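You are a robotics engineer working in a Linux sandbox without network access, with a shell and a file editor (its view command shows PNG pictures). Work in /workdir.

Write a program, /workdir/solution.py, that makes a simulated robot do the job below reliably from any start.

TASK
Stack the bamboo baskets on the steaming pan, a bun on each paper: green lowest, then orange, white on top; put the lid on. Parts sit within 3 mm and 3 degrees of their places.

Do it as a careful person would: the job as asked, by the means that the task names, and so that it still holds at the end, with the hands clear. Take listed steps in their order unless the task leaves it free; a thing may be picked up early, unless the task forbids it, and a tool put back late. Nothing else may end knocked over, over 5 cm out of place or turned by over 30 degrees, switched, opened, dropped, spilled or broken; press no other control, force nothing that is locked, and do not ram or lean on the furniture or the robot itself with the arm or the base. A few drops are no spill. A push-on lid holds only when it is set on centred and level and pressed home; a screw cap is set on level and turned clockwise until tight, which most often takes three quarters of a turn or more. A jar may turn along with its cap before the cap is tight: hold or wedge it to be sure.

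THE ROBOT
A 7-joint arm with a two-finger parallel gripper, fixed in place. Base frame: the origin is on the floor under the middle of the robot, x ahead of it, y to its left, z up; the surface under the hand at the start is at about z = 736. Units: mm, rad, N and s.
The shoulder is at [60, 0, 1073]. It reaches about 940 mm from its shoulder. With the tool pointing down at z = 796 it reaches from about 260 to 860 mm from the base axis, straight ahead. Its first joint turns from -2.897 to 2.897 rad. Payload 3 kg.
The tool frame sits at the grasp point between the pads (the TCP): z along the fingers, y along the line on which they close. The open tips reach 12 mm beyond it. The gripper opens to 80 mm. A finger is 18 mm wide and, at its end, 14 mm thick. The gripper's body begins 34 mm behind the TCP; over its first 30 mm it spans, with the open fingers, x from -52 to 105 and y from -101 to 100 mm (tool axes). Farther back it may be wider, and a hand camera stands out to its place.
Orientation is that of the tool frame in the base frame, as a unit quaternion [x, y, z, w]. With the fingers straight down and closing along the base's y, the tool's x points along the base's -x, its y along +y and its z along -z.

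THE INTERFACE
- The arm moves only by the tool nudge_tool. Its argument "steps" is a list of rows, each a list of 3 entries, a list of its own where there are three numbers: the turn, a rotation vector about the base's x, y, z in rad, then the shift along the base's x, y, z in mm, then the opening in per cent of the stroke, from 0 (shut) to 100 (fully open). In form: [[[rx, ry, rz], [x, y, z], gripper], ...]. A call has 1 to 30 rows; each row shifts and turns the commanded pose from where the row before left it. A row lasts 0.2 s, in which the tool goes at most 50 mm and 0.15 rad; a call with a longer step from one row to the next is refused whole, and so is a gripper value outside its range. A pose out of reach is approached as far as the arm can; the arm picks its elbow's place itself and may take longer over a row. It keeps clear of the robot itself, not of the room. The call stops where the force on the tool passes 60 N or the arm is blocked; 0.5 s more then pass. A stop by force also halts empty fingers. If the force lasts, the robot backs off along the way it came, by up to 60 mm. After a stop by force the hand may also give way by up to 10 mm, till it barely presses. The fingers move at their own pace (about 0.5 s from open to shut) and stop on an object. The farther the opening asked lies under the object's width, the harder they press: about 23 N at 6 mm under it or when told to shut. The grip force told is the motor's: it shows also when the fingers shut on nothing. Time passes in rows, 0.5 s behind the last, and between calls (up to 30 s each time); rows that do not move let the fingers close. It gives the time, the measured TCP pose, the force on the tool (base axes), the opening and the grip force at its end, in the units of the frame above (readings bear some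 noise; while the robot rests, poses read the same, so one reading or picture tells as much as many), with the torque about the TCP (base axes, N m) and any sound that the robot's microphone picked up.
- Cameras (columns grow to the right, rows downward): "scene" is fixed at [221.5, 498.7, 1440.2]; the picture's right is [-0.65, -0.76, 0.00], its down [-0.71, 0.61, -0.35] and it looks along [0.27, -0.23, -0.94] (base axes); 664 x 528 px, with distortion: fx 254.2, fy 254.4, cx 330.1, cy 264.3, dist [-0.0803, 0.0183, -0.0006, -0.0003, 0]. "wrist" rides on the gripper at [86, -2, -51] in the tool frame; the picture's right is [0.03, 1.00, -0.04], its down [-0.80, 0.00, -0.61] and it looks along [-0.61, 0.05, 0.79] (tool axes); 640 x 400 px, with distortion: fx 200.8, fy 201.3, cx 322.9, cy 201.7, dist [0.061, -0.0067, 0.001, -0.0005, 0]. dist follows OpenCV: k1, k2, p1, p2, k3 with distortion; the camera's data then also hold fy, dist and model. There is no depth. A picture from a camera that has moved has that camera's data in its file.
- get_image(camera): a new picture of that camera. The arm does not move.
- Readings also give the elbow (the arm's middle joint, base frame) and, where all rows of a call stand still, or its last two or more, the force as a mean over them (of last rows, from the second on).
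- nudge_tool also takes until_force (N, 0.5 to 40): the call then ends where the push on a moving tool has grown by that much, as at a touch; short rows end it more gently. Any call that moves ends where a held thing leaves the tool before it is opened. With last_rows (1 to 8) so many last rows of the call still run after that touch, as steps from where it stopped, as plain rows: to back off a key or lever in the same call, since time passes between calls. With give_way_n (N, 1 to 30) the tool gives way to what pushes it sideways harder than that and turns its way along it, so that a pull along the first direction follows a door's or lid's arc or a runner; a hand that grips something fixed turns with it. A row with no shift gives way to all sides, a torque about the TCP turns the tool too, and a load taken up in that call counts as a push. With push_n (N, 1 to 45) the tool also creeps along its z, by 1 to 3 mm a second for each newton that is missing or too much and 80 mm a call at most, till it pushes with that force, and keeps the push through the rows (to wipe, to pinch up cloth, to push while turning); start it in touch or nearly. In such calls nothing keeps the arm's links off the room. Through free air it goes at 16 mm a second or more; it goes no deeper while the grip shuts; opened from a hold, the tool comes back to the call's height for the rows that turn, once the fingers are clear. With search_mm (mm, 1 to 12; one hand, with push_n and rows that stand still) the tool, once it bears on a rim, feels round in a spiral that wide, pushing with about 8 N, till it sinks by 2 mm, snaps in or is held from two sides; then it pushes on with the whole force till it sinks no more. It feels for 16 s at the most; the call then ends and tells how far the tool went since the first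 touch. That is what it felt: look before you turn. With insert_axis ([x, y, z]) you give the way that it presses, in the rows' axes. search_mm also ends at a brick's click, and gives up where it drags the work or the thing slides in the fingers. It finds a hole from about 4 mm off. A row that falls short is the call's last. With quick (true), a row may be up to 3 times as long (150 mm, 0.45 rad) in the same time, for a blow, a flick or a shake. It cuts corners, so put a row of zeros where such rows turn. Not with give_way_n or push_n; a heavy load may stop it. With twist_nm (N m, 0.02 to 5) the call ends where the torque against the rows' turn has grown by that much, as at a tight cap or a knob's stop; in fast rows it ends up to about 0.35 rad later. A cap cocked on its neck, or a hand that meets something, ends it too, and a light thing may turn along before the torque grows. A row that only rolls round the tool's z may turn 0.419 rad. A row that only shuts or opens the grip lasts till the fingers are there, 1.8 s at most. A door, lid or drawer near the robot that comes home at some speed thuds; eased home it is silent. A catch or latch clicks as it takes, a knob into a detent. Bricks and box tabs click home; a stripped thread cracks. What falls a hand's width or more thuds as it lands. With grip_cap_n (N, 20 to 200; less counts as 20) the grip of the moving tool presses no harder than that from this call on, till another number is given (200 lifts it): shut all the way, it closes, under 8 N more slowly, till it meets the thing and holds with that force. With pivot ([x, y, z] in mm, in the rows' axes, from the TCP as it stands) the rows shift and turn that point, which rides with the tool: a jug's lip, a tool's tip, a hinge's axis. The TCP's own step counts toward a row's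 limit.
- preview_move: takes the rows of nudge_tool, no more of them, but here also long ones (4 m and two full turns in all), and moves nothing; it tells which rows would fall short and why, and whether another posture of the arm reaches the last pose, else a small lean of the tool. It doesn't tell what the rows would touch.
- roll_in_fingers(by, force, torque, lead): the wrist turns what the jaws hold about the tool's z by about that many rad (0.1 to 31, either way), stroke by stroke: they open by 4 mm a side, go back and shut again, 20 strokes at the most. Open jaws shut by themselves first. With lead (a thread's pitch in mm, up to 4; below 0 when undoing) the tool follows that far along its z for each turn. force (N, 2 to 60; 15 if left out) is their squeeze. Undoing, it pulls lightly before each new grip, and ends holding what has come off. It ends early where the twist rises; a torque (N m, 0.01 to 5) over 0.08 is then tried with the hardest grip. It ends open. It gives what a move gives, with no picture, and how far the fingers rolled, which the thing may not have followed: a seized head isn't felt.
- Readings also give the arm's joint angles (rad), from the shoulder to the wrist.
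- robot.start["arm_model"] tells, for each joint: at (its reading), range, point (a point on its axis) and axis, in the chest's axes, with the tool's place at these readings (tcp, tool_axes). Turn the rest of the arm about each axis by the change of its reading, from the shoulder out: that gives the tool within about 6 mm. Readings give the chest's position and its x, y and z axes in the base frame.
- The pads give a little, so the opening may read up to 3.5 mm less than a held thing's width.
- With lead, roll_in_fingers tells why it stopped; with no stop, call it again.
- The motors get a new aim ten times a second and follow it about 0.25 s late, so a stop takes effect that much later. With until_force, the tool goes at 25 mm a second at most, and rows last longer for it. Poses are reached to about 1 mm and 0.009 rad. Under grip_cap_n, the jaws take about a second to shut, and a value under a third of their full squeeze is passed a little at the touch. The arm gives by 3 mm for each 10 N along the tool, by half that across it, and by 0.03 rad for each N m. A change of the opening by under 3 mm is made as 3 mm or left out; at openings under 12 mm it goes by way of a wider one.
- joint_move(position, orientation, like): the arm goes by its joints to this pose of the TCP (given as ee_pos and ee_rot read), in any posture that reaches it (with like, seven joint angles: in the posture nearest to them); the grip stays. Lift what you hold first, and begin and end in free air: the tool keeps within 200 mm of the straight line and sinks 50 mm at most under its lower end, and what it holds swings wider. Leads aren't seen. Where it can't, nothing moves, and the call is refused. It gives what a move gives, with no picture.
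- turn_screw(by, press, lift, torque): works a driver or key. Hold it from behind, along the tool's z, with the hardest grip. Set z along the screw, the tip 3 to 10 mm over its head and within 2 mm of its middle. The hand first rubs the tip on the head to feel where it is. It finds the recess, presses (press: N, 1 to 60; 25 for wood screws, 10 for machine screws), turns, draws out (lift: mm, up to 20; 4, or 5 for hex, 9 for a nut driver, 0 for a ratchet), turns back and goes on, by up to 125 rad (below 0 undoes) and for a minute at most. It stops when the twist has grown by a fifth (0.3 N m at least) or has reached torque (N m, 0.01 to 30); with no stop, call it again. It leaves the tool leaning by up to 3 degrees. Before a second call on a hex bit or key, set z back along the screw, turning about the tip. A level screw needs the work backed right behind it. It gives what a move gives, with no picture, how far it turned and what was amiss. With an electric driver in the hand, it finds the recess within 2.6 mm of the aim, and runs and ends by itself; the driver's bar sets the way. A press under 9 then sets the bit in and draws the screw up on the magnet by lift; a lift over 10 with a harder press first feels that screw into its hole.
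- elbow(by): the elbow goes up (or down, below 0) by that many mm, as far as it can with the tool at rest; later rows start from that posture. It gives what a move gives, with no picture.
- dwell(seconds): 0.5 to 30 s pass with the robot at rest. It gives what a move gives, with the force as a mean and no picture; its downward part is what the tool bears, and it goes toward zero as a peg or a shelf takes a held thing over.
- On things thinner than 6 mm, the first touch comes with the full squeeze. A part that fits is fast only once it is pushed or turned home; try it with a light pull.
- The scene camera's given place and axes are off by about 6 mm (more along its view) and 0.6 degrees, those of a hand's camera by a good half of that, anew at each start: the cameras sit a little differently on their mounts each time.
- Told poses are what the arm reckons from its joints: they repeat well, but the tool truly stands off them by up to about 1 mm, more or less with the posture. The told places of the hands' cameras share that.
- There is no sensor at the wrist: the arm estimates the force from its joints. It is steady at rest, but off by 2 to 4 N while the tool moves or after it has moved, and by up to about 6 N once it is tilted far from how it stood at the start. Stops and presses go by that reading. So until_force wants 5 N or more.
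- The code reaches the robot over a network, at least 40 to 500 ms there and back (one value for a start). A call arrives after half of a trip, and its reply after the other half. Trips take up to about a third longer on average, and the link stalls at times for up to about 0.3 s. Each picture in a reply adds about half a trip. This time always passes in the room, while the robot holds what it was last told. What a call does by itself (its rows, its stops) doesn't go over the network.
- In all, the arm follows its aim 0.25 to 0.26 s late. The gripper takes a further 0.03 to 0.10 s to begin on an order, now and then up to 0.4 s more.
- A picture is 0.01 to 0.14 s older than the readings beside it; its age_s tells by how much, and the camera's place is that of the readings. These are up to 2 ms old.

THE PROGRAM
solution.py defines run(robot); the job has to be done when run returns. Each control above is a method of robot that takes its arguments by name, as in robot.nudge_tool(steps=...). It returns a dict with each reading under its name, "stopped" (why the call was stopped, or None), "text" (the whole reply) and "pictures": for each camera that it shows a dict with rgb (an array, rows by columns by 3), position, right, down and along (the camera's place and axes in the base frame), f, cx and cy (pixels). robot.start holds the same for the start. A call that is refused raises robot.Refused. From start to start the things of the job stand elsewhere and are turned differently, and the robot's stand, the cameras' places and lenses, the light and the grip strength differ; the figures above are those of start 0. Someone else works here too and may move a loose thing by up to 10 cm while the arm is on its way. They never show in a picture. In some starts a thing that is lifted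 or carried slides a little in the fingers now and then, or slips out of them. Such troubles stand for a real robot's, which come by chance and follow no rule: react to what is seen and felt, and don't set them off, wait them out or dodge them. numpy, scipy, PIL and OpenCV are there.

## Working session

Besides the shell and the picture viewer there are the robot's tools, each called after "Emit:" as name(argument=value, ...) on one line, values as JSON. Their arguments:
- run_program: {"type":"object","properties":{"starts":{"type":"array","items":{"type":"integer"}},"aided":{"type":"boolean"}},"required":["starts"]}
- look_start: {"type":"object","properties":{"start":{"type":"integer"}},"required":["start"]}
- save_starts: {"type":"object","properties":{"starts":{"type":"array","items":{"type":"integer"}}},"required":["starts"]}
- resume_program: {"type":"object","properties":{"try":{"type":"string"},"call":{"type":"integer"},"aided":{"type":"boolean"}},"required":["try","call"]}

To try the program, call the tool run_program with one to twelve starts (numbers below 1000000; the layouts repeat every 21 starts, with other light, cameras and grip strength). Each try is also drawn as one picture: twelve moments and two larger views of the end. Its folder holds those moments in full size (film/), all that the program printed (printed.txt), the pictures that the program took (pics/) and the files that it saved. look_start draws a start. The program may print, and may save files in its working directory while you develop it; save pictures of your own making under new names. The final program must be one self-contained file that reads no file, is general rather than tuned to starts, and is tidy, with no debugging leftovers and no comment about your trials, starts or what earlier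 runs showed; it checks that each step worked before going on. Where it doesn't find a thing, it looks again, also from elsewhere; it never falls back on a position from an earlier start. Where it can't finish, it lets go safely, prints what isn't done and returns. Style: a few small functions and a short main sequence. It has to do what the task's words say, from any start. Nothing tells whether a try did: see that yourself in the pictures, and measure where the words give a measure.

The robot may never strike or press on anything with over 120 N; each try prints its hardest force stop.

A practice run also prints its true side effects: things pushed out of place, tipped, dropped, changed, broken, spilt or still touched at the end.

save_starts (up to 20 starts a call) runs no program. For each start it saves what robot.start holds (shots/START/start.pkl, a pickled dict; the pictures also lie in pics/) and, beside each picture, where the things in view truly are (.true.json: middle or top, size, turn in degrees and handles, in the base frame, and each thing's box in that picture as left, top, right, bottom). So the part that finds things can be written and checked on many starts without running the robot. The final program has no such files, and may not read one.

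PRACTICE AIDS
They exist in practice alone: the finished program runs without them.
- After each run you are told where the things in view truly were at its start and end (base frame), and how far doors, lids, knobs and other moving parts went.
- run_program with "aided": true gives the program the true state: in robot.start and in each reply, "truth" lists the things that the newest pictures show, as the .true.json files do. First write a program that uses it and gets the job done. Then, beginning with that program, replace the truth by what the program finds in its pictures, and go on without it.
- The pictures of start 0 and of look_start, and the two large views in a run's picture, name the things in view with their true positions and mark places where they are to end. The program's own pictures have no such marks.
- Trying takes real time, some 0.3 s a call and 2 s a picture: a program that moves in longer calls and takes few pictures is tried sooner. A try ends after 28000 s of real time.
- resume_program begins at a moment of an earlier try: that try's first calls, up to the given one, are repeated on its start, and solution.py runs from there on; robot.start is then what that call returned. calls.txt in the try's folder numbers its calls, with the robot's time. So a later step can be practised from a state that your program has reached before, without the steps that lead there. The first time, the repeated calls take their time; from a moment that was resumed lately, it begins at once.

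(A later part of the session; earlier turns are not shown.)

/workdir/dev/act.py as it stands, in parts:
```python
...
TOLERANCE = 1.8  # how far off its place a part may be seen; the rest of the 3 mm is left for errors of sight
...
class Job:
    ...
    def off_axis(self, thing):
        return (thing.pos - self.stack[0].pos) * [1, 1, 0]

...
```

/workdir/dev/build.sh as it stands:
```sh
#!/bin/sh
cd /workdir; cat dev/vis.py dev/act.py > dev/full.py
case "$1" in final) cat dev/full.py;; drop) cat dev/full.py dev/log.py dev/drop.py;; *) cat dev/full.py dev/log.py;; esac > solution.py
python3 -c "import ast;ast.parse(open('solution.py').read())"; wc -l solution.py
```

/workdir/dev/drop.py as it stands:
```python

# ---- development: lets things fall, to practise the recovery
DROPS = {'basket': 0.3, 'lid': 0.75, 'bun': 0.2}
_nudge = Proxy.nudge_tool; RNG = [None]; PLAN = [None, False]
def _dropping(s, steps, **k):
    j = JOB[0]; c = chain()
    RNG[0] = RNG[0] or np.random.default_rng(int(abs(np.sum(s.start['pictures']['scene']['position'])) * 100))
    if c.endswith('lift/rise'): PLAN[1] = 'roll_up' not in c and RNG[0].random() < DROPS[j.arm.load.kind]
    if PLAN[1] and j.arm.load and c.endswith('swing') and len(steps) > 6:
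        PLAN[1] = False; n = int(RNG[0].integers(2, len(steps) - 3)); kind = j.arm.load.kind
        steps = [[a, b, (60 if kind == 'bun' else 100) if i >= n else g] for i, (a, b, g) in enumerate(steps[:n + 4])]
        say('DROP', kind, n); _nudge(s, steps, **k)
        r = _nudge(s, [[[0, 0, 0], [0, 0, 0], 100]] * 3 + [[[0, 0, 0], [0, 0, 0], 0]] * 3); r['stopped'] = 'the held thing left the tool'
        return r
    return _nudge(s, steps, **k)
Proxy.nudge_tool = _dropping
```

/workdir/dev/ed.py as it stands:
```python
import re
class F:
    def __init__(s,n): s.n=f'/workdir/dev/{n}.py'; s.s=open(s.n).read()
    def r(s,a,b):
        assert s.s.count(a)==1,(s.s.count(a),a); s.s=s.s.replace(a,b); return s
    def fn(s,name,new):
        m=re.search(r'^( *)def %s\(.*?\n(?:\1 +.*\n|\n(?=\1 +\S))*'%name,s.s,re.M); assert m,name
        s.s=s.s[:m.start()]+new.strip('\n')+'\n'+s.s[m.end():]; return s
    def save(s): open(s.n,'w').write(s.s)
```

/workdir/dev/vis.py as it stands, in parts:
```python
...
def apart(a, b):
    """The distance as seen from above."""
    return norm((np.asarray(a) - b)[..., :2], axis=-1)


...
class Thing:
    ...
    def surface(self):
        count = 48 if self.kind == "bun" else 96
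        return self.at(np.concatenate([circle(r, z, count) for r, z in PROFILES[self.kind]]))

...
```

```bash
cd /workdir && sed -n 421,900p dev/act.py
```

```text
            if (corners @ lean[2]).min() + point[2] < 2 or 12 - cost < best[0]:
                continue
            poses = [(turn(yaw * UP) @ point, rot) for yaw, rot in zip(YAWS, attitude(YAWS, pitch, roll))]
            at_place = max(merit(place.pos + offset, rot, narrow, there) for offset, rot in poses)
            for offset, rot in ((slant @ offset, slant @ rot) for offset, rot in poses):
                failures = sum(norm(thing.pos + offset - p) < 15 and norm(rot - r) < 0.5 for p, r in self.bad_grips)
                value = merit(thing.pos + offset, rot, wide, here) + at_place - cost - 2 * failures
                if value > best[0] and (corners @ rot[2]).min() + offset[2] > floor + 0.9:
                    best = (value, offset, rot)
        return best

    def confirm(self, thing):
        """The thing as it stands just before the fingers go down to it."""
        seen = (fit_bun if thing.kind == "bun" else refit)(self.arm.view(), thing)
        if seen.support < PLAUSIBLE or apart(seen.pos, thing.pos) > 5:
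            raise Setback(f"the {thing.kind} is not where it was")
        return seen if thing.kind == "bun" else thing

    def pick(self, thing, place):
        value, offset, rot = self.plan_grip(thing, place)
        if value < -10:
            raise Stuck(f"the hand can't get at the {thing.kind}")
        grip, upright = GRIPS[thing.kind], thing.is_upright()
        above = thing.pos + offset + 40 * (UP if upright else -rot[:, 2])
        self.arm.opening = grip.width * self.scale + grip.spare
        self.travel(above, rot)
        self.bad_grips.append((thing.pos + offset, rot))
        if self.arm.pos[2] > above[2] + 40 and self.arm.lower(above + 10 * UP, rot) > 3:
            raise Setback(f"the hand met something above the {thing.kind}")
        seen = self.confirm(thing) if upright else thing
        if self.arm.lower(seen.pos + offset, rot, via=[] if upright else [above]) > 2.5:
            raise Setback(f"the hand met something beside the {thing.kind}")
        if abs(self.arm.grip(0, grip_cap_n=grip.force) - grip.width * self.scale) > 4:
            self.arm.grip(grip.width * self.scale + grip.spare)
            raise Setback(f"the fingers missed the {thing.kind}")
        self.bad_grips.pop()
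        self.arm.hold(replace(seen, pos=seen.pos + rot[:, 1] * (rot[:, 1] @ (self.arm.pos - offset - seen.pos))))
        self.loose = [other for other in self.loose if other is not thing]
        if upright and seen.pos[2] < self.table + 10:
            self.taken.append(seen)
        self.lift()

    def lift(self):
        """Lifts the held thing a little; first draws it out from under the pan's flange, if it lies there."""
        thing, pan = self.arm.held(), self.stack[0]
        overlap = (FLANGE_RADIUS + 3) * self.scale - apart(thing.surface(), pan.pos).min()
        if overlap > 0 and thing.surface()[:, 2].max() < pan.at(PLATE_HEIGHT * UP)[2]:
            away = self.off_axis(thing) / norm(self.off_axis(thing))
            self.arm.follow([(self.arm.pos + overlap * away + 3 * UP, self.arm.rot)], 5)
        self.arm.rise(12)

    def put(self, pos, rot, leeway):
        self.travel(pos, rot)
        return self.arm.set_down(pos, rot, leeway)

    def handiest(self, place, turns):
        """The turn about its axis at which the held thing is best put in a place."""
        grip = GRIPS[place.kind]
        boxes, obstacles = hand_boxes(grip.width * self.scale + grip.spare / 2), self.obstacles(place.pos, 420)
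        return max(turns, key=lambda spin: merit(*self.arm.pose_for(place, spin), boxes, obstacles))

    def put_aside(self, place):
        self.put(*self.arm.pose_for(place, self.handiest(place, YAWS)), np.inf)

    def aim_at_seat(self, kind):
        """The tool's pose that seats the held basket or lid, after a look at it and the stack from beside."""
        spin = self.handiest(self.seat(kind), YAWS[::12] if kind == "basket" else YAWS)
        for far in (0, 1, 2):
            pos, rot = self.arm.pose_for(self.seat(kind), spin)
            side = np.sign(self.arm.load.pos[1] if kind == "basket" else rot[:, 1] @ (self.arm.pos - pos))
            self.travel(pos + side * (165 + 50 * far) * rot[:, 1] + far * rot @ [55, 0, -75] + 35 * UP, rot)
            view = self.arm.view()
            held = fit([view], self.arm.held(), 10, free=True)
            if held.support > PLAUSIBLE:
                self.arm.hold(held)
            if self.see_top(view.without([self.arm.held().surface()])):
                pos, rot = self.arm.pose_for(self.seat(kind), spin)
                return pos - self.drift, rot
        raise Setback("the stack is not where it was")

    def on_top(self, kind):
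        """The basket or lid that lies on the stack and is not yet part of it, or None."""
        seat = self.seat(kind)
        view = self.look(seat.at(30 * UP))
        guesses = [seat] + [t for t in see_bamboo(view, seat.pos, 40, self.scale) if t.kind == kind]
        for thing in distinct([fit([view], guess, 10, free=True) for guess in guesses]):
            if thing.pos[2] > seat.pos[2] - 20 and (kind != "lid" or is_woven(view, thing)):
                return self.check_from_sides(view, thing)
        top = self.see_top(view)
        if top and top.kind == "pan":
            self.stack = [top]
        return None

    def check_from_sides(self, view, thing):
        """Places the thing on top anew with two slanting views, and with them the pan, which may have shifted."""
        sides = [self.look(thing.pos - 25 * UP, 270, wrist, -0.3) for wrist in (2.2, -0.6)]
        baskets = np.concatenate([basket.surface() for basket in self.stack[1:] + [thing]])
        pan = fit([side.without([baskets]) for side in sides], self.stack[0], 5)
        if pan.support > SURE:
            self.stack[0] = pan
        return fit([view, *sides], thing, 5, free=True)

    def is_seated(self, thing):
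        gap = thing.at(circle(70, 0, 24))[:, 2].max() - self.seat(thing.kind).pos[2]
        return thing.support > SURE and gap < 4 and norm(self.off_axis(thing)) < TOLERANCE

    def try_stacking(self, kind):
        """One round of putting a basket or the lid on the stack; tells whether it was found seated there."""
        if not self.arm.load:
            thing, seat = self.on_top(kind), self.seat(kind)
            drift, self.drift = self.drift, np.zeros(3)
            if thing and self.is_seated(thing):
                self.stack, self.buns = self.stack + [thing.levelled(seat.pos[2])], []
                return True
            if thing and apart(thing.pos, seat.pos) < 4:
                self.drift = (drift + thing.pos - seat.pos) * [0.5, 0.5, 0]
            self.pick(thing or self.find(kind), seat)
        if not any(self.put(*self.aim_at_seat(kind), leeway) for leeway in (4, 15)):
            raise Setback(f"the {kind} met something above its seat")
        return False

    def inspect_basket(self):
        """Places the top basket and its buns anew; looks from another side if one of them doesn't show."""
        fallen_in = self.arm.lost_at is not None and apart(self.arm.lost_at, self.stack[-1].pos) < 100
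        expected, least = (len(self.buns) + 1, PLAUSIBLE) if fallen_in else (len(self.buns), SURE)
        for wrist, distance in ((1.3, 170), (0.3, 170), (1.3, 300), (2.3, 170)):
            middle = self.stack[-1].at(FLOOR_HEIGHT * UP)
            view = self.look(middle, distance, wrist)
            buns = see_buns(view, middle, 70, self.scale)
            self.buns = [bun for bun in buns if apart(bun.pos, middle) < 60 and bun.support > least]
            top = self.see_top(view)
            if top and apart(top.pos, middle) < 5:
                self.stack[-1] = top
                if len(self.buns) >= expected:
                    return
        if not top:
            raise Stuck("the stack was not found again")

    def set_bun(self, place):
        """Puts the held bun down in the top basket."""
        top = self.stack[-1]
        pos, rot = self.arm.pose_for(place, self.handiest(place, YAWS))
        self.travel(pos, rot)
        seen = self.see_top(self.arm.view().without([self.arm.held().surface()]))
        if not seen or apart(seen.pos, top.pos) > 4:
            raise Setback("the stack is not where it was")
        if not self.arm.set_down(pos, rot, 15):
            self.put_aside(self.taken[-1])
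            raise Setback("the bun met something above its paper")
        self.buns.append(place)

    def roll_up(self, bun):
        """Turns a tipped bun upright, or as far that way as the hand can, and sets it where a basket stood."""
        spot = max((thing.pos for thing in self.taken if thing.kind == "basket"),
                   key=lambda pos: apart(self.obstacles(pos, np.inf), pos).min() - abs(apart(pos, SHOULDER) - 500) / 3)
        place = Thing("bun", spot + 5 * UP, self.scale)
        for most in (1.3, 1.15, 0.9, 0.3):
            stand_in = bun.slanted(bun.slant() * min(most / norm(bun.slant()), 1))
            if self.plan_grip(stand_in, place)[0] > 5:
                break
        self.pick(stand_in, place)
        self.put_aside(place)
        self.arm.lost_at = spot

    def try_filling(self, colour):
        """One round of filling the top basket; tells whether a bun was found on each paper."""
        self.inspect_basket()
        if any(bun.colour != colour for bun in self.buns):
            raise Setback(f"a bun in the basket doesn't look {colour}")
        papers = self.stack[-1].at(PAPERS) - self.off_axis(self.stack[-1]) / 3
        strays = [bun for bun in self.buns if apart(papers, bun.pos).min() > TOLERANCE or bun.support < PLEATED]
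        if len(self.buns) == len(papers) and not strays:
            return True
        stray = strays[-1] if strays and not self.arm.load else None
        self.buns = [bun for bun in self.buns if bun is not stray]
        free = [paper for paper in papers if all(apart(paper, bun.pos) > 25 for bun in self.buns)]
        if not free:
            raise Setback("no paper is free")
        place = Thing("bun", min(free, key=lambda paper: apart(paper, stray.pos)) if stray else free[0], self.scale)
        if not self.arm.load:
            bun = self.examine(stray) if stray and stray.support < PLEATED else stray or self.find("bun", colour)
            if not bun.is_upright():
                return self.roll_up(bun)
            self.pick(bun, place)
        self.set_bun(place)
        return False

    def repeat(self, step, argument, rounds):
        for _ in range(rounds):
            try:
                if step(argument):
                    return
            except Setback as setback:
                print(f"Trying again: {setback}.")
        raise Stuck("too many tries failed")

    def withdraw(self):
        """Puts back whatever is still held and takes the hand clear."""
        for _ in range(3):
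            with suppress(Setback):
                if self.arm.load:
                    self.put_aside(self.taken[-1])
                return self.arm.rise(80)


def run(robot):
    job = Job(robot)
    to_do = []
    for colour in LAYERS:
        to_do.append((f"the basket for the {colour} buns", job.try_stacking, "basket", 8))
        to_do.append((f"the {colour} buns", job.try_filling, colour, 16))
    to_do.append(("the lid", job.try_stacking, "lid", 8))
    try:
        job.survey()
        while to_do:
            job.repeat(*to_do[0][1:])
            to_do.pop(0)
        print("The steamer is stacked, filled and covered.")
    except (Stuck, Setback, robot.Refused) as trouble:
        print(f"Stopped, as {trouble}. Not done: {', '.join(step[0] for step in to_do)}.")
    job.withdraw()
```

```bash
cd /workdir && cat dev/t42.py && cat dev/log.py && cat dev/sum.py && python3 dev/t42.py 021 024 025 | tail -50; ls runs | tail
```

```text
from common import *
import os,re
E={'b1':[],'b2':[],'b3':[],'lid':[]}; M={'basket':[],'lid':[]}
for d in sorted(sum((glob.glob(f'runs/{a}*') for a in sys.argv[1:]),[])):
    if not os.path.exists(d+'/log.pkl'): continue
    L=pickle.load(open(d+'/log.pkl','rb')); T=L[-1][1]['truth']; P=[x for e in L for x in e[1]['truth'] if kind(x)=='pan'][-1]; p=np.array(P['centre'])
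    S=sorted([x for x in T if kind(x) in('basket','lid') and apart(x['centre'],p)<10],key=lambda x:x['centre'][2]); R=turn(bearing(p)*UP)
    if len(S)==4:
        for k,x in zip(E,S): E[k].append(((x['centre']-p)@R)[:2])
    for k,e,pe in re.findall(r'^on_top \S+ (basket|lid) .*?err \[(.*?)\].*?True.*?err \[(.*?)\]',open(d+'/trace.txt').read(),re.M):
        M[k].append(((np.array(e.split(),float)-np.array(pe.split(),float))@R)[:2])
for k,v in list(E.items())+list(M.items()): v=np.array(v); print(k,len(v),v.mean(0),v.std(0),np.sort(norm(v,axis=1))[-5:])


# ---- development logging
import pickle, traceback, sys, time
np.set_printoptions(precision=1, suppress=True, linewidth=200)
_run = run
Thing.tilt = property(lambda s: np.arccos(min(s.rot[2, 2], 1.0)))
LOG = []; TRUTH = []; OUT = open("trace.txt", "w"); CALLS = [0]
def say(*a): print(*a, file=OUT, flush=True)
def _kind(t):
    n = t['name']; return 'bun' if 'frozen' in n else 'basket' if 'bamboo' in n else 'lid' if 'basket lid' in n else 'pan' if 'steaming' in n else 'other'
def desc(t):
    if not isinstance(t, Thing): return str(t)
    s = '%s%s %s sup %.2f tilt %.1f' % (t.colour, t.kind, t.pos, t.support, np.degrees(t.tilt))
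    T = [x for x in TRUTH if _kind(x) == t.kind]
    if T:
        c = t.at([0, 0, {'bun': 15.2, 'basket': 25, 'lid': 27.5, 'pan': 32}[t.kind]]); x = min(T, key=lambda x: norm(c - x['centre']))
        s += ' err %s ttilt %s' % (c - x['centre'], x['tilt'])
    return s
def chain():
    return '/'.join(f.name for f in traceback.extract_stack()[:-2] if f.name in dir(Job) + dir(Arm) and f.name not in ('repeat', 'send', 'follow', 'view'))
class Proxy:
    def __init__(s, r): s.r = r; s.start = r.start; s.Refused = r.Refused; s.last = r.start
    def __getattr__(s, n): CALLS[0] += 1; return getattr(s.r, n)
    def nudge_tool(s, steps, **k):
        aim = np.array(s.last['ee_pos']) + np.sum([x[1] for x in steps], 0); R = Rotation.from_quat(s.last['ee_rot'])
        for x in steps: R = Rotation.from_rotvec(x[0]) * R
        l = s.last = s.r.nudge_tool(steps=steps, **k); CALLS[0] += 1
        say('   #%d t%.0f %s n%d' % (CALLS[0], l['t'], chain(), len(steps)), np.array(l['ee_pos']), 'miss', l['ee_pos'] - aim, '%.3f' % (R.inv() * Rotation.from_quat(l['ee_rot'])).magnitude(), 'F', np.array(l['wrist_force']), 'w', l['width'], l['gripper_force'], l['stopped'] or '', l.get('sound') or '')
        return l
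    def joint_move(s, **k):
        CALLS[0] += 1; q = s.last['joint angles']
        try: s.last = s.r.joint_move(**k)
        except s.Refused as e: say('UNWIND refused', e); raise
        say('UNWIND', np.array(q), np.array(s.last['joint angles']), np.array(s.last['ee_pos']) - k['position'], 't', s.last['t']); return s.last
    def get_image(s, camera):
        r = s.r.get_image(camera=camera); CALLS[0] += 1; TRUTH[:] = r.get('truth', []); j = JOB[0]
        LOG.append((chain(), r, {k: v for k, v in s.last.items() if k != 'pictures'}, dict(call=CALLS[0], mount=j.arm.mount, gains=j.arm.gains, tray_rim=j.tray_rim, table=j.table, scale=j.scale, leaflet=j.leaflet, opening=j.arm.opening, load=j.arm.load and dict(vars(j.arm.load)), **{k: [dict(vars(t)) for t in getattr(j, k)] for k in ('stack', 'buns', 'loose')})))
        say('   #%d PIC %d %s' % (CALLS[0], len(LOG) - 1, chain()))
        return r
JOB = [None]
def wrap(cls, name, after):
    f = getattr(cls, name)
    def g(self, *a, **k):
        t = time.process_time(); r = f(self, *a, **k); m = after(self, r, *a)
        if m: say(name, '(%.1fs)' % (time.process_time() - t), m)
        return r
    setattr(cls, name, g)
wrap(Job, '__init__', lambda s, r, *a: JOB.__setitem__(0, s))
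wrap(Job, 'calibrate', lambda s, r: 'scale %.3f table %.1f %s %s' % (s.scale, s.table, s.arm.mount[:3], desc(s.stack[0])))
wrap(Job, 'find_leaflet', lambda s, r: '%d %s' % (len(s.leaflet), s.leaflet[[0, -1]].ravel() if len(s.leaflet) else ''))
wrap(Job, 'note', lambda s, r, v: 'seen %s known %s' % tuple(''.join(sorted((t.colour or t.kind.upper())[0] for t in x)) for x in (r, s.loose)))
wrap(Job, 'plan_grip', lambda s, r, t, p: '%s value %.1f %s' % (desc(t), r[0], '' if r[2] is None else 'twist %.2f pitch/roll %s stretch %.0f' % (twist(t.pos + r[1], r[2]), np.round(Rotation.from_matrix(r[2] @ DOWN).as_euler('ZYX')[1:], 2).tolist(), stretch(t.pos + r[1], r[2]))))
wrap(Job, 'see_top', lambda s, r, v: desc(r) + (' diff %s' % (r.pos - s.stack[-1].pos)[:2] if r else ''))
wrap(Job, 'on_top', lambda s, r, k: desc(r) + (' off %s axis %s %s proud %.1f PAN %s' % (r.pos - s.seat(k).pos, s.off_axis(r)[:2], s.is_seated(r), r.at(circle(70, 0, 24))[:, 2].max() - s.seat(k).pos[2], desc(s.stack[0])) if r else ''))
wrap(Job, 'inspect_basket', lambda s, r, *a: ''.join('\n      %s off %.1f' % (desc(b), apart(s.stack[-1].at(PAPERS), b.pos).min()) for b in s.buns) or 'none')
wrap(Job, 'examine', lambda s, r, t: '%s FROM %s' % (desc(r), desc(t)))
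wrap(Job, 'find_fallen', lambda s, r, *a: desc(r))
wrap(Arm, 'hold', lambda s, r, t: '%s local %s' % (desc(t), s.load.pos))
_si = Setback.__init__
Setback.__init__ = lambda s, m: (say('SETBACK', m), _si(s, m))[1]
Stuck.__init__ = lambda s, m: (say('STUCK', m), _si(s, m))[1]
def run(robot):
    try: _run(Proxy(robot))
    except Exception: say(traceback.format_exc()); print('CRASH', traceback.format_exc()[-300:])
    pickle.dump(LOG, open('log.pkl', 'wb'))
from common import *
import re,os
for d in sorted(sum((glob.glob(f'runs/{a}*') for a in sys.argv[1:]),[])):
    t=open(d+'/trace.txt').read()
    ax=re.findall(r'^on_top \S+ (basket|lid) .*? sup (\S+) tilt (\S+) .*?off \[(.*?)\] axis \[(.*?)\] (\w+) proud (\S+)',t,re.M)
    print(d[5:],''.join(x[0] for x in re.findall(r'^plan_grip \S+ (\w+)',t,re.M)),'|',' '.join('%s%.1f%s'%(k[0],norm(np.array(a.split(),float)),('' if ok=='True' else '!')+('(g%s s%s)'%(g,su) if float(g)>1.8 or float(su)<.85 else '')) for k,su,ti,o,a,ok,g in ax))
    L=pickle.load(open(d+'/log.pkl','rb')); o=[]
    for e,n in zip(L,L[1:]):
        if 'inspect' in e[0] and 'on_top' in n[0] and 'truth' in e[1]:
            T=e[1]['truth']; b=max([x for x in T if kind(x)=='basket'],key=lambda x:x['centre'][2]); s=e[3]['scale']
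            P=Thing('basket',np.array(b['centre']),s,turn(np.radians(b['yaw'])*UP)).at(PAPERS); R=n[3]['stack'][-1]['rot']
            o.append(' '.join('%s%.1f%s'%(x['name'][7],apart(P,x['centre']).min(),'/t%d'%x['tilt'] if x['tilt'] else '') for x in T if kind(x)=='bun' and apart(x['centre'],np.array(b['centre']))<70 and x['centre'][2]>b['foot_top_z'][0])+' dyaw%.0f'%((np.degrees(np.arctan2(R[1,0],R[0,0]))-b['yaw']+60)%120-60))
    if o: print('     ',' | '.join(o))
b1 31 [ 0.37 -0.12] [0.84 0.8 ] [1.41 1.41 2.   2.24 2.24]
b2 31 [ 0.6  -0.12] [0.76 0.66] [1.41 2.24 2.24 2.24 2.24]
b3 31 [0.37 0.09] [0.68 0.8 ] [1.41 1.41 2.   2.   2.24]
lid 31 [-0.33 -0.3 ] [0.67 0.86] [1.41 2.   2.   2.   3.16]
basket 96 [-0.03  0.2 ] [0.51 0.47] [1.24 1.24 1.33 1.57 1.66]
lid 31 [0.38 0.44] [0.56 0.67] [1.5  1.62 1.64 1.75 1.78]
025_start72
025_start76
025_start84
025_start85
025_start86
025_start87
025_start88
025_start89
025_start90
025_start91
```

```bash
cd /workdir && python3 dev/sum.py 021 024 025 | grep start | cut -c1-140; grep -E "^on_top.*lid|^hold.*lid|calibrate" runs/025_start76/trace.txt | grep -v "#" | cut -c1-260
```

```text
021_start63 bggggbooobbwwwll | b1.2 b1.1 b1.9! b1.5 l0.9
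021_start64 bggggggbooobbbwwwl | b0.4 b0.4 b3.7! b2.9! b0.7 l0.4
021_start65 bgggbbbbooobwwwwl | b1.1 b2.0! b11.6! b1.9! b0.4 b1.2 l0.4
021_start66 bgggbooobwwwl | b1.1 b1.5 b1.4 l0.4
021_start67 bbbgggbooobbwwwwl | b0.5 b0.9 b2.0! b1.3 l1.1
021_start68 bgggboooooooooobwwwl | b0.6 b0.3 b0.8 l0.2
021_start69 bbgggbooobwwwl | b7.9! b0.9 b0.5 b0.8 l0.4
021_start70 bgggboooobwwwl | b1.1 b0.7 b0.1 l0.4
021_start71 bgggbbooobwwwl | b1.4 b2.3! b0.2 b0.4 l1.4
021_start72 bgggbooobwwwl | b0.9 b0.3 b0.6 l1.1
021_start73 bgggbooobwwwl | b0.9 b0.6 b0.8 l1.1
024_start67 bgggbooobwwwll | b1.0 b0.5 b1.1 l0.5
024_start74 bgggbooobwwwl | b1.4 b0.4 b0.3(g2.2 s0.93) l0.1
024_start75 bgggbooobwwwl | b0.7 b0.8 b0.3 l0.9
024_start76 bgggbbbbbbooobbbwwwl | b0.9 b2.1!(g2.3 s0.86) b3.1! b2.5! b2.6! b2.5!(g1.9 s0.87) b1.4(g1.9 s0.88) b2.2! b2.1! b1.7
024_start77 bbgggbooobwwwl | b0.7 b1.2 b1.7 l0.7
024_start78 bgggbooobwwwl | b1.1 b1.1 b0.5 l0.5
024_start79 bgggboooobwwwwl | b1.5 b0.5 b0.5 l1.2
024_start80 bgggbooobwwwl | b0.8 b1.0 b0.9 l1.2
024_start81 bgggbooobwwwl | b1.0 b1.2 b0.7 l1.3
024_start82 bgggboooobwwwl | b0.7 b0.5 b0.1 l1.0
024_start83 bgggbbooobwwwl | b0.2 b1.9! b1.3 b1.1 l0.9
025_start72 bgggbooobwwwl | b0.5 b0.2 b0.9 l0.5
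025_start76 bgggbooobbwwwl | b0.7 b1.2(g2.1 s0.87) b2.3! b0.8 l1.7
025_start84 bggggboooobwwwl | b0.6 b0.8 b1.0 l0.7
025_start85 bgggbooobwwwl | b0.7 b1.8 b1.3 l0.9
025_start86 bggggbbooobwwwl | b0.8 b1.1 b0.9 l0.8
025_start87 bgggbooobwwwl | b0.6 b1.4 b0.7 l0.4
025_start88 bggggbooobwwwl | b1.2 b1.5 b1.6 l1.3
025_start89 bgggbbooobwwwl | b1.5 b2.3! b0.8 b1.2 l0.7
025_start90 bbgggbbbooobwwwl | b3.0! b0.5 b3.7! b0.6 b0.9 l0.5
025_start91 bgggbooobwwwwl | b1.0 b0.4 b1.0 l0.7
calibrate (2.5s) scale 1.049 table 733.4 [-2.7 -1.6 -9.6] pan [572.3 264.8 733.4] sup 0.00 tilt 0.0 err [-0.7  0.8  0. ] ttilt 0
hold (0.0s) lid [572.7 642.5 733.4] sup 1.00 tilt 0.0 err [-1.3  0.5  0.3] ttilt 0 local [14.1  0.1 46. ]
hold (0.0s) lid [410.3 295.8 964. ] sup 0.73 tilt 1.5 err [-0.9  1.7 -2.2] ttilt 0 local [13.7  1.5 49.6]
on_top (0.1s) lid [573.7 262.1 934. ] sup 0.94 tilt 0.5 err [-0.3  1.3 -0.2] ttilt 0 off [ 0.2 -1.4  1.2] axis [ 0.4 -1.7] True proud 1.8 PAN pan [573.3 263.8 733.4] sup 0.90 tilt 0.0 err [ 0.3 -0.2  0. ] ttilt 0
```

```bash
cd /workdir && cp dev/act.py dev/act_v5.py && cp dev/vis.py dev/vis_v5.py && python3 - <<'E'
import sys; sys.path.insert(0,'dev')
from ed import F
(F('act')
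.r('TOLERANCE = 1.8  # how far off its place a part may be seen; the rest of the 3 mm is left for errors of sight',
   '# How far off its place a part may be seen; the rest of the 3 mm is left for errors of sight.\nTOLERANCES = {"basket": 1.8, "lid": 1.5, "bun": 1.8}')
.r('norm(self.off_axis(thing)) < TOLERANCE','norm(self.off_axis(thing)) < TOLERANCES[thing.kind]')
.r('apart(papers, bun.pos).min() > TOLERANCE or','apart(papers, bun.pos).min() > TOLERANCES["bun"] or')
.r('self.table + 55 * self.scale)','self.stack[0].surface()[:, 2].max() if self.stack else self.table + 64)' if False else 'self.table + 64 * self.scale)')
.r('if new and apart(new.pos, top.pos) > 5:','if new and apart(new.pos, top.pos) > (2 if top.kind == "pan" else 5):')
.save())
E
diff dev/act_v5.py dev/act.py; dev/build.sh; grep -h "^see_top.* pan " runs/02[145]*/trace.txt | awk '{print}' | sed 's/.*err/err/' | head -70 | tr '\n' ';'
```

```text
18c18,19
< TOLERANCE = 1.8  # how far off its place a part may be seen; the rest of the 3 mm is left for errors of sight
---
> # How far off its place a part may be seen; the rest of the 3 mm is left for errors of sight.
> TOLERANCES = {"basket": 1.8, "lid": 1.5, "bun": 1.8}
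212c213
<         relief = np.full((300, 300), self.table + 55 * self.scale)
---
>         relief = np.full((300, 300), self.table + 64 * self.scale)
392c393
<         if new and apart(new.pos, top.pos) > 5:
---
>         if new and apart(new.pos, top.pos) > (2 if top.kind == "pan" else 5):
525c526
<         return thing.support > SURE and gap < 4 and norm(self.off_axis(thing)) < TOLERANCE
---
>         return thing.support > SURE and gap < 4 and norm(self.off_axis(thing)) < TOLERANCES[thing.kind]
591c592
<         strays = [bun for bun in self.buns if apart(papers, bun.pos).min() > TOLERANCE or bun.support < PLEATED]
---
>         strays = [bun for bun in self.buns if apart(papers, bun.pos).min() > TOLERANCES["bun"] or bun.support < PLEATED]
1213 solution.py
err [ 0.   0.1 -1. ] ttilt 0 diff [ 0.1 -0. ];err [-0.1 -0.5 -1. ] ttilt 0 diff [-0.1 -0.6];err [ 0.3  0.2 -0.5] ttilt 0 diff [-0.1 -0.1];err [-0.9  1.  -0.5] ttilt 0 diff [-1.2  0.8];err [-0.5  0.1 -0. ] ttilt 0 diff [-0.1  0.1];err [-0.5 -0.6 -0. ] ttilt 0 diff [ 0.  -0.7];err [ 0.4 -0.7  0.8] ttilt 0 diff [0.1 0. ];err [ 0.2 -0.8  0.8] ttilt 0 diff [-0.2 -0.1];err [-0.   0.5  0.2] ttilt 0 diff [0.2 0.1];err [0.1 0.4 0.2] ttilt 0 diff [ 0.1 -0.1];err [-0.9  0.5  0.2] ttilt 0 diff [0. 0.];err [-0.7  0.4  0.2] ttilt 0 diff [ 0.3 -0.1];err [ 0.1  0.1 -0.8] ttilt 0 diff [ 0.1 -0. ];err [-1.2 -0.4 -0.8] ttilt 0 diff [-1.3 -0.5];err [ 0.1  0.1 -0.1] ttilt 0 diff [ 0.2 -0. ];err [-0.6  0.1 -0.1] ttilt 0 diff [-0.7 -0. ];err [-0.  -0.4 -0.1] ttilt 0 diff [-0.  0.];err [-0.1 -0.9  0.9] ttilt 0 diff [-0.2  0.2];err [ 0.4 -0.8  0.9] ttilt 0 diff [0.5 0.1];err [-1.1  0.9 -0. ] ttilt 0 diff [-0.1 -0.1];err [-1.1  0.8 -0. ] ttilt 0 diff [ 0.  -0.1];err [-0.3 -0.1  0.2] ttilt 0 diff [-0.2 -0. ];err [-0.2  0.   0.2] ttilt 0 diff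 [0.1 0.1];err [-0.  -1.7 -0.1] ttilt 0 diff [ 0.2 -0.2];err [-0.7 -1.5 -0.1] ttilt 0 diff [-0.7  0.2];err [0.3 0.3 0.2] ttilt 0 diff [ 0.5 -0.1];err [0.  0.7 0.2] ttilt 0 diff [-0.2  0.4];err [-0.1 -1.3 -1. ] ttilt 0 diff [-0.2 -0.2];err [ 0.5 -0.9 -1. ] ttilt 0 diff [0.5 0.4];err [ 0.  -0.2 -0.2] ttilt 0 diff [-0.1  0.3];err [ 0.2 -0.3 -0.2] ttilt 0 diff [ 0.2 -0.1];err [-0.5  0.7  0.2] ttilt 0 diff [ 0.2 -0.1];err [ 0.3 -0.2  0.2] ttilt 0 diff [ 0.8 -0.9];err [ 0.1 -0.6 -0.1] ttilt 0 diff [ 0.  -0.1];err [ 0.1 -0.5 -0.1] ttilt 0 diff [-0.   0.1];err [-0.8  0.1 -0.1] ttilt 0 diff [-0.9  0.7];err [-0.1  0.1  0.7] ttilt 0 diff [-0.1 -0. ];err [0.1 0.5 0.7] ttilt 0 diff [0.2 0.4];err [-0.3  0.2 -0.3] ttilt 0 diff [-0.3  0. ];err [-0.8  0.7 -0.3] ttilt 0 diff [-0.4  0.6];err [-0.2  0.1  0.3] ttilt 0 diff [0.1 0. ];err [-0.7  0.3  0.3] ttilt 0 diff [-0.5  0.2];err [1.  0.5 1.3] ttilt 0 diff [0.1 0.1];err [0.9 0.1 1.3] ttilt 0 diff [-0.1 -0.4];err [ 0.2  0.8 -0.6] ttilt 0 diff [0.2 0. ];err [ 0.9  1.2 -0.6] ttilt 0 diff [0.6 0.4];err [ 0.2 -0.2  0.2] ttilt 0 diff [-0.1 -0. ];err [ 0.9 -0.1  0.2] ttilt 0 diff [0.6 0.1];err [-0.4 -0.1  0. ] ttilt 0 diff [-0.2  0. ];err [-0.2 -0.1  0. ] ttilt 0 diff [ 0.1 -0. ];err [-0.5  0.7  0. ] ttilt 0 diff [ 0.2 -0. ];err [ 0.2 -0.2  0. ] ttilt 0 diff [ 0.7 -1. ];err [ 0.4 -0.3 -0.1] ttilt 0 diff [-0.1 -0.1];err [ 0.  -0.2 -0.1] ttilt 0 diff [-0.4  0.1];err [ 0.6 -1.2 -0.1] ttilt 0 diff [-0.1 -0. ];err [-0.2 -2.3 -0.1] ttilt 0 diff [-0.8 -1.1];err [-0.2 -0.3  0. ] ttilt 0 diff [-0.   0.1];err [ 0.2 -0.5  0. ] ttilt 0 diff [ 0.4 -0.2];err [-0.3 -0.6 -0. ] ttilt 0 diff [-0.2 -0.3];err [ 0.2 -0.1 -0. ] ttilt 0 diff [0.5 0.5];err [0.8 0.4 0.5] ttilt 0 diff [0.2 0. ];err [ 1.  -0.   0.5] ttilt 0 diff [ 0.1 -0.4];err [-1.1  0.5 -0.5] ttilt 0 diff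 [-0.2 -0.3];err [ 0.5  0.4 -0.5] ttilt 0 diff [ 1.6 -0.1];err [-0.2 -0.3 -0.7] ttilt 0 diff [ 0.  -0.1];err [ 0.4 -0.8 -0.7] ttilt 0 diff [0. 0.];err [-0.3 -0.4 -0.7] ttilt 0 diff [-1.7 -4.6];err [ 0.2 -0.4 -0.7] ttilt 0 diff [-1.2 -3.6];err [-0.3 -0.5  0.2] ttilt 0 diff [-0.1  0.1];err [-0.5 -0.1  0.2] ttilt 0 diff [-0.1  0.4];
```

Emit:
run_program(starts=[100,101,102,103,104,105,106,107,108,109,110], aided=false)

```text
start 100: the program ran to its end; ended at 686 s after 291 calls; force stops 0; side effects: none; picture: runs/026_start100/film.png
truly, at the start (base frame, mm): steaming pan middle [503.0, 331.0, 779.0], turned -71.0 degrees; small bamboo basket middle [404.0, 525.0, 772.0], turned -61.0 degrees; frozen green bun middle [809.0, 151.0, 766.0], turned 141.0 degrees; frozen green bun middle [752.0, 216.0, 766.0], turned -98.0 degrees; frozen green bun middle [720.0, 122.0, 766.0], turned 136.0 degrees; small bamboo basket middle [514.0, 735.0, 772.0], turned 155.0 degrees; frozen orange bun middle [621.0, 159.0, 766.0], turned -27.0 degrees; frozen orange bun middle [667.0, 110.0, 766.0], turned 71.0 degrees; frozen orange bun middle [752.0, 47.0, 766.0], turned -70.0 degrees; small bamboo basket middle [609.0, 569.0, 772.0], turned 92.0 degrees; frozen white bun middle [692.0, 189.0, 766.0], turned -40.0 degrees; frozen white bun middle [812.0, 88.0, 766.0], turned -147.0 degrees; frozen white bun middle [675.0, 19.0, 766.0], turned 20.0 degrees; woven basket lid middle [224.0, 700.0, 774.0], turned -64.0 degrees
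truly, at the end (base frame, mm): steaming pan middle [503.0, 331.0, 779.0], turned -71.0 degrees; small bamboo basket middle [503.0, 331.0, 830.0], turned -71.0 degrees; small bamboo basket middle [504.0, 331.0, 918.0], turned 170.0 degrees; small bamboo basket middle [504.0, 331.0, 874.0], turned 49.0 degrees; woven basket lid middle [503.0, 331.0, 965.0], turned -104.0 degrees
The steamer is stacked, filled and covered.

start 101: the program ran to its end; ended at 674 s after 299 calls; force stops 0; side effects: none; picture: runs/026_start101/film.png
truly, at the start (base frame, mm): steaming pan middle [533.0, -349.0, 761.0], turned -138.0 degrees; small bamboo basket middle [645.0, -172.0, 755.0], turned -112.0 degrees; frozen green bun middle [435.0, -578.0, 749.0], turned -34.0 degrees; frozen green bun middle [497.0, -611.0, 749.0], turned 18.0 degrees; frozen green bun middle [452.0, -669.0, 749.0], turned 15.0 degrees; small bamboo basket middle [858.0, -260.0, 755.0], turned -114.0 degrees; frozen orange bun middle [408.0, -699.0, 749.0], turned -93.0 degrees; frozen orange bun middle [331.0, -655.0, 749.0], turned 140.0 degrees; frozen orange bun middle [361.0, -517.0, 749.0], turned -135.0 degrees; small bamboo basket middle [649.0, 72.0, 755.0], turned -45.0 degrees; frozen white bun middle [272.0, -627.0, 749.0], turned -29.0 degrees; frozen white bun middle [388.0, -628.0, 749.0], turned -35.0 degrees; frozen white bun middle [347.0, -579.0, 749.0], turned -48.0 degrees; woven basket lid middle [756.0, -410.0, 757.0], turned -141.0 degrees
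truly, at the end (base frame, mm): steaming pan middle [533.0, -349.0, 761.0], turned -138.0 degrees; small bamboo basket middle [534.0, -349.0, 851.0], turned -138.0 degrees; small bamboo basket middle [534.0, -348.0, 892.0], turned -137.0 degrees; small bamboo basket middle [535.0, -350.0, 809.0], turned -139.0 degrees; woven basket lid middle [533.0, -348.0, 936.0], turned 162.0 degrees
The steamer is stacked, filled and covered.

start 102: the program ran to its end; ended at 698 s after 293 calls; force stops 0; side effects: none; picture: runs/026_start102/film.png
truly, at the start (base frame, mm): steaming pan middle [512.0, 297.0, 763.0], turned 27.0 degrees; small bamboo basket middle [332.0, 492.0, 757.0], turned -139.0 degrees; frozen green bun middle [744.0, 174.0, 751.0], turned 28.0 degrees; frozen green bun middle [808.0, 176.0, 751.0], turned -18.0 degrees; frozen green bun middle [684.0, 132.0, 751.0], turned -172.0 degrees; small bamboo basket middle [515.0, 710.0, 757.0], turned -68.0 degrees; frozen orange bun middle [727.0, 47.0, 751.0], turned -100.0 degrees; frozen orange bun middle [752.0, 105.0, 751.0], turned -131.0 degrees; frozen orange bun middle [626.0, 174.0, 751.0], turned -174.0 degrees; small bamboo basket middle [263.0, 674.0, 757.0], turned 30.0 degrees; frozen white bun middle [696.0, 214.0, 751.0], turned 50.0 degrees; frozen white bun middle [828.0, 124.0, 751.0], turned -23.0 degrees; frozen white bun middle [750.0, 259.0, 751.0], turned -18.0 degrees; woven basket lid middle [621.0, 572.0, 759.0], turned -41.0 degrees
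truly, at the end (base frame, mm): steaming pan middle [512.0, 297.0, 763.0], turned 27.0 degrees; small bamboo basket middle [512.0, 297.0, 856.0], turned -153.0 degrees; small bamboo basket middle [513.0, 298.0, 898.0], turned -153.0 degrees; small bamboo basket middle [512.0, 297.0, 813.0], turned -33.0 degrees; woven basket lid middle [513.0, 297.0, 943.0], turned -134.0 degrees
The steamer is stacked, filled and covered.

start 103: the program ran to its end; ended at 859 s after 317 calls; force stops 0; side effects: none; picture: runs/026_start103/film.png
truly, at the start (base frame, mm): steaming pan middle [555.0, -88.0, 774.0], turned -59.0 degrees; small bamboo basket middle [839.0, -24.0, 767.0], turned -103.0 degrees; frozen green bun middle [645.0, -369.0, 761.0], turned -139.0 degrees; frozen green bun middle [629.0, -262.0, 761.0], turned -169.0 degrees; frozen green bun middle [687.0, -270.0, 761.0], turned 129.0 degrees; small bamboo basket middle [801.0, 210.0, 767.0], turned -11.0 degrees; frozen orange bun middle [565.0, -359.0, 761.0], turned 117.0 degrees; frozen orange bun middle [665.0, -418.0, 761.0], turned 28.0 degrees; frozen orange bun middle [708.0, -333.0, 761.0], turned -115.0 degrees; small bamboo basket middle [574.0, 284.0, 767.0], turned -72.0 degrees; frozen white bun middle [709.0, -388.0, 761.0], turned 109.0 degrees; frozen white bun middle [581.0, -405.0, 761.0], turned 112.0 degrees; frozen white bun middle [572.0, -306.0, 761.0], turned 60.0 degrees; woven basket lid middle [544.0, 117.0, 769.0], turned 58.0 degrees; soup bun tray middle [645.0, -351.0, 747.0], turned -86.0 degrees
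truly, at the end (base frame, mm): steaming pan middle [555.0, -88.0, 774.0], turned -59.0 degrees; small bamboo basket middle [555.0, -86.0, 911.0], turned 121.0 degrees; small bamboo basket middle [556.0, -87.0, 824.0], turned -119.0 degrees; small bamboo basket middle [556.0, -86.0, 868.0], turned -120.0 degrees; woven basket lid middle [555.0, -86.0, 957.0], turned 48.0 degrees
Trying again: the bun is not where it was.
The steamer is stacked, filled and covered.

start 104: the program ran to its end; ended at 608 s after 295 calls; force stops 0; side effects: none; picture: runs/026_start104/film.png
truly, at the start (base frame, mm): steaming pan middle [482.0, 457.0, 779.0], turned -63.0 degrees; small bamboo basket middle [259.0, 485.0, 772.0], turned 133.0 degrees; frozen green bun middle [663.0, 318.0, 766.0], turned 139.0 degrees; frozen green bun middle [779.0, 279.0, 766.0], turned 125.0 degrees; frozen green bun middle [614.0, 291.0, 766.0], turned 130.0 degrees; small bamboo basket middle [384.0, 827.0, 772.0], turned 80.0 degrees; frozen orange bun middle [685.0, 387.0, 766.0], turned 20.0 degrees; frozen orange bun middle [726.0, 294.0, 766.0], turned -12.0 degrees; frozen orange bun middle [797.0, 342.0, 766.0], turned 79.0 degrees; small bamboo basket middle [178.0, 674.0, 772.0], turned -51.0 degrees; frozen white bun middle [658.0, 231.0, 766.0], turned 109.0 degrees; frozen white bun middle [744.0, 374.0, 766.0], turned 172.0 degrees; frozen white bun middle [738.0, 187.0, 766.0], turned -121.0 degrees; woven basket lid middle [547.0, 678.0, 774.0], turned -36.0 degrees; soup bun tray middle [710.0, 299.0, 752.0], turned -26.0 degrees
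truly, at the end (base frame, mm): steaming pan middle [482.0, 457.0, 779.0], turned -63.0 degrees; small bamboo basket middle [482.0, 456.0, 876.0], turned 57.0 degrees; small bamboo basket middle [483.0, 457.0, 831.0], turned -63.0 degrees; small bamboo basket middle [482.0, 457.0, 921.0], turned -62.0 degrees; woven basket lid middle [483.0, 457.0, 969.0], turned -99.0 degrees
Trying again: the basket is not where it was.
The steamer is stacked, filled and covered.

start 105: the program ran to its end; ended at 663 s after 278 calls; force stops 0; side effects: none; picture: runs/026_start105/film.png
truly, at the start (base frame, mm): steaming pan middle [523.0, 388.0, 767.0], turned 53.0 degrees; small bamboo basket middle [409.0, 536.0, 760.0], turned -28.0 degrees; frozen green bun middle [782.0, 202.0, 755.0], turned -146.0 degrees; frozen green bun middle [724.0, 158.0, 755.0], turned 35.0 degrees; frozen green bun middle [714.0, 291.0, 755.0], turned -96.0 degrees; small bamboo basket middle [484.0, 771.0, 760.0], turned -6.0 degrees; frozen orange bun middle [627.0, 253.0, 755.0], turned 129.0 degrees; frozen orange bun middle [608.0, 182.0, 755.0], turned 16.0 degrees; frozen orange bun middle [789.0, 288.0, 755.0], turned -51.0 degrees; small bamboo basket middle [637.0, 587.0, 760.0], turned 10.0 degrees; frozen white bun middle [697.0, 230.0, 755.0], turned 20.0 degrees; frozen white bun middle [665.0, 190.0, 755.0], turned 66.0 degrees; frozen white bun middle [664.0, 301.0, 755.0], turned -109.0 degrees; woven basket lid middle [203.0, 636.0, 763.0], turned -23.0 degrees
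truly, at the end (base frame, mm): steaming pan middle [524.0, 388.0, 767.0], turned 53.0 degrees; small bamboo basket middle [523.0, 389.0, 903.0], turned -67.0 degrees; small bamboo basket middle [523.0, 388.0, 817.0], turned -67.0 degrees; small bamboo basket middle [524.0, 389.0, 860.0], turned -67.0 degrees; woven basket lid middle [523.0, 388.0, 948.0], turned -60.0 degrees
The steamer is stacked, filled and covered.

start 106: the program ran to its end; ended at 642 s after 284 calls; force stops 0; side effects: none; picture: runs/026_start106/film.png
truly, at the start (base frame, mm): steaming pan middle [570.0, -69.0, 764.0], turned -79.0 degrees; small bamboo basket middle [556.0, 126.0, 757.0], turned -89.0 degrees; frozen green bun middle [577.0, -335.0, 751.0], turned 136.0 degrees; frozen green bun middle [636.0, -334.0, 751.0], turned 66.0 degrees; frozen green bun middle [723.0, -392.0, 751.0], turned -176.0 degrees; small bamboo basket middle [767.0, 39.0, 757.0], turned 108.0 degrees; frozen orange bun middle [575.0, -396.0, 751.0], turned 153.0 degrees; frozen orange bun middle [652.0, -269.0, 751.0], turned 116.0 degrees; frozen orange bun middle [728.0, -303.0, 751.0], turned -178.0 degrees; small bamboo basket middle [489.0, 324.0, 757.0], turned 96.0 degrees; frozen white bun middle [578.0, -279.0, 751.0], turned -74.0 degrees; frozen white bun middle [663.0, -408.0, 751.0], turned -130.0 degrees; frozen white bun middle [703.0, -237.0, 751.0], turned 36.0 degrees; woven basket lid middle [814.0, 243.0, 759.0], turned -94.0 degrees
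truly, at the end (base frame, mm): steaming pan middle [570.0, -69.0, 764.0], turned -79.0 degrees; small bamboo basket middle [571.0, -68.0, 905.0], turned -78.0 degrees; small bamboo basket middle [570.0, -69.0, 816.0], turned 161.0 degrees; small bamboo basket middle [571.0, -68.0, 860.0], turned 42.0 degrees; woven basket lid middle [571.0, -69.0, 953.0], turned -102.0 degrees
The steamer is stacked, filled and covered.

start 107: the program ran to its end; ended at 781 s after 338 calls; force stops 0; side effects: none; picture: runs/026_start107/film.png
truly, at the start (base frame, mm): steaming pan middle [448.0, 49.0, 772.0], turned -66.0 degrees; small bamboo basket middle [766.0, 192.0, 765.0], turned 109.0 degrees; frozen green bun middle [555.0, -238.0, 760.0], turned 95.0 degrees; frozen green bun middle [547.0, -149.0, 760.0], turned -125.0 degrees; frozen green bun middle [679.0, -191.0, 760.0], turned 18.0 degrees; small bamboo basket middle [701.0, 448.0, 765.0], turned -164.0 degrees; frozen orange bun middle [661.0, -138.0, 760.0], turned -53.0 degrees; frozen orange bun middle [603.0, -167.0, 760.0], turned 173.0 degrees; frozen orange bun middle [734.0, -287.0, 760.0], turned -148.0 degrees; small bamboo basket middle [391.0, 488.0, 765.0], turned -131.0 degrees; frozen white bun middle [611.0, -216.0, 760.0], turned 20.0 degrees; frozen white bun middle [650.0, -306.0, 760.0], turned -94.0 degrees; frozen white bun middle [590.0, -315.0, 760.0], turned 69.0 degrees; woven basket lid middle [414.0, 240.0, 768.0], turned 157.0 degrees
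truly, at the end (base frame, mm): steaming pan middle [448.0, 49.0, 772.0], turned -66.0 degrees; small bamboo basket middle [449.0, 50.0, 860.0], turned 55.0 degrees; small bamboo basket middle [449.0, 49.0, 819.0], turned 55.0 degrees; small bamboo basket middle [448.0, 48.0, 901.0], turned 56.0 degrees; woven basket lid middle [446.0, 49.0, 944.0], turned 163.0 degrees
The steamer is stacked, filled and covered.

start 108: the program ran to its end; ended at 677 s after 299 calls; force stops 0; side effects: none; picture: runs/026_start108/film.png
truly, at the start (base frame, mm): steaming pan middle [596.0, 284.0, 779.0], turned -41.0 degrees; small bamboo basket middle [348.0, 444.0, 772.0], turned 57.0 degrees; frozen green bun middle [800.0, 82.0, 766.0], turned -65.0 degrees; frozen green bun middle [735.0, 133.0, 766.0], turned -116.0 degrees; frozen green bun middle [743.0, 39.0, 766.0], turned 173.0 degrees; small bamboo basket middle [565.0, 607.0, 772.0], turned -61.0 degrees; frozen orange bun middle [773.0, -10.0, 766.0], turned -153.0 degrees; frozen orange bun middle [909.0, 37.0, 766.0], turned -107.0 degrees; frozen orange bun middle [702.0, 97.0, 766.0], turned -62.0 degrees; small bamboo basket middle [296.0, 691.0, 772.0], turned -77.0 degrees; frozen white bun middle [860.0, 110.0, 766.0], turned 16.0 degrees; frozen white bun middle [843.0, 37.0, 766.0], turned -22.0 degrees; frozen white bun middle [823.0, 159.0, 766.0], turned 89.0 degrees; woven basket lid middle [784.0, 494.0, 774.0], turned -57.0 degrees
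truly, at the end (base frame, mm): steaming pan middle [596.0, 284.0, 779.0], turned -41.0 degrees; small bamboo basket middle [595.0, 285.0, 874.0], turned 79.0 degrees; small bamboo basket middle [595.0, 285.0, 918.0], turned -41.0 degrees; small bamboo basket middle [596.0, 285.0, 830.0], turned -162.0 degrees; woven basket lid middle [596.0, 284.0, 964.0], turned -149.0 degrees
Trying again: the bun is not where it was.
The steamer is stacked, filled and covered.

start 109: the program ran to its end; ended at 584 s after 279 calls; force stops 0; side effects: none; picture: runs/026_start109/film.png
truly, at the start (base frame, mm): steaming pan middle [495.0, 469.0, 774.0], turned 165.0 degrees; small bamboo basket middle [304.0, 580.0, 768.0], turned -34.0 degrees; frozen green bun middle [792.0, 319.0, 762.0], turned -168.0 degrees; frozen green bun middle [746.0, 262.0, 762.0], turned -132.0 degrees; frozen green bun middle [743.0, 358.0, 762.0], turned 80.0 degrees; small bamboo basket middle [579.0, 713.0, 768.0], turned -11.0 degrees; frozen orange bun middle [698.0, 399.0, 762.0], turned -115.0 degrees; frozen orange bun middle [663.0, 365.0, 762.0], turned 162.0 degrees; frozen orange bun middle [654.0, 302.0, 762.0], turned 40.0 degrees; small bamboo basket middle [118.0, 786.0, 768.0], turned -125.0 degrees; frozen white bun middle [745.0, 429.0, 762.0], turned -168.0 degrees; frozen white bun middle [793.0, 390.0, 762.0], turned -67.0 degrees; frozen white bun middle [811.0, 263.0, 762.0], turned 73.0 degrees; woven basket lid middle [386.0, 763.0, 770.0], turned -56.0 degrees; soup bun tray middle [741.0, 342.0, 749.0], turned -10.0 degrees
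truly, at the end (base frame, mm): steaming pan middle [495.0, 469.0, 774.0], turned 165.0 degrees; small bamboo basket middle [496.0, 469.0, 912.0], turned -73.0 degrees; small bamboo basket middle [495.0, 469.0, 869.0], turned 47.0 degrees; small bamboo basket middle [496.0, 469.0, 825.0], turned 165.0 degrees; woven basket lid middle [495.0, 469.0, 958.0], turned -39.0 degrees
The steamer is stacked, filled and covered.

start 110: the program ran to its end; ended at 736 s after 278 calls; force stops 0; side effects: none; picture: runs/026_start110/film.png
truly, at the start (base frame, mm): steaming pan middle [544.0, 393.0, 763.0], turned -15.0 degrees; small bamboo basket middle [288.0, 414.0, 756.0], turned 33.0 degrees; frozen green bun middle [686.0, 203.0, 751.0], turned 101.0 degrees; frozen green bun middle [697.0, 77.0, 751.0], turned -106.0 degrees; frozen green bun middle [635.0, 127.0, 751.0], turned -136.0 degrees; small bamboo basket middle [665.0, 606.0, 756.0], turned -148.0 degrees; frozen orange bun middle [591.0, 156.0, 751.0], turned -110.0 degrees; frozen orange bun middle [631.0, 198.0, 751.0], turned -162.0 degrees; frozen orange bun middle [715.0, 244.0, 751.0], turned 112.0 degrees; small bamboo basket middle [103.0, 592.0, 756.0], turned -35.0 degrees; frozen white bun middle [745.0, 206.0, 751.0], turned 102.0 degrees; frozen white bun middle [722.0, 143.0, 751.0], turned 85.0 degrees; frozen white bun middle [673.0, 270.0, 751.0], turned -17.0 degrees; woven basket lid middle [345.0, 696.0, 758.0], turned -24.0 degrees; soup bun tray middle [680.0, 188.0, 738.0], turned -34.0 degrees
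truly, at the end (base frame, mm): steaming pan middle [544.0, 393.0, 763.0], turned -15.0 degrees; small bamboo basket middle [544.0, 394.0, 853.0], turned 45.0 degrees; small bamboo basket middle [544.0, 393.0, 895.0], turned 163.0 degrees; small bamboo basket middle [544.0, 394.0, 811.0], turned -75.0 degrees; woven basket lid middle [544.0, 393.0, 939.0], turned -52.0 degrees
The steamer is stacked, filled and covered.
```

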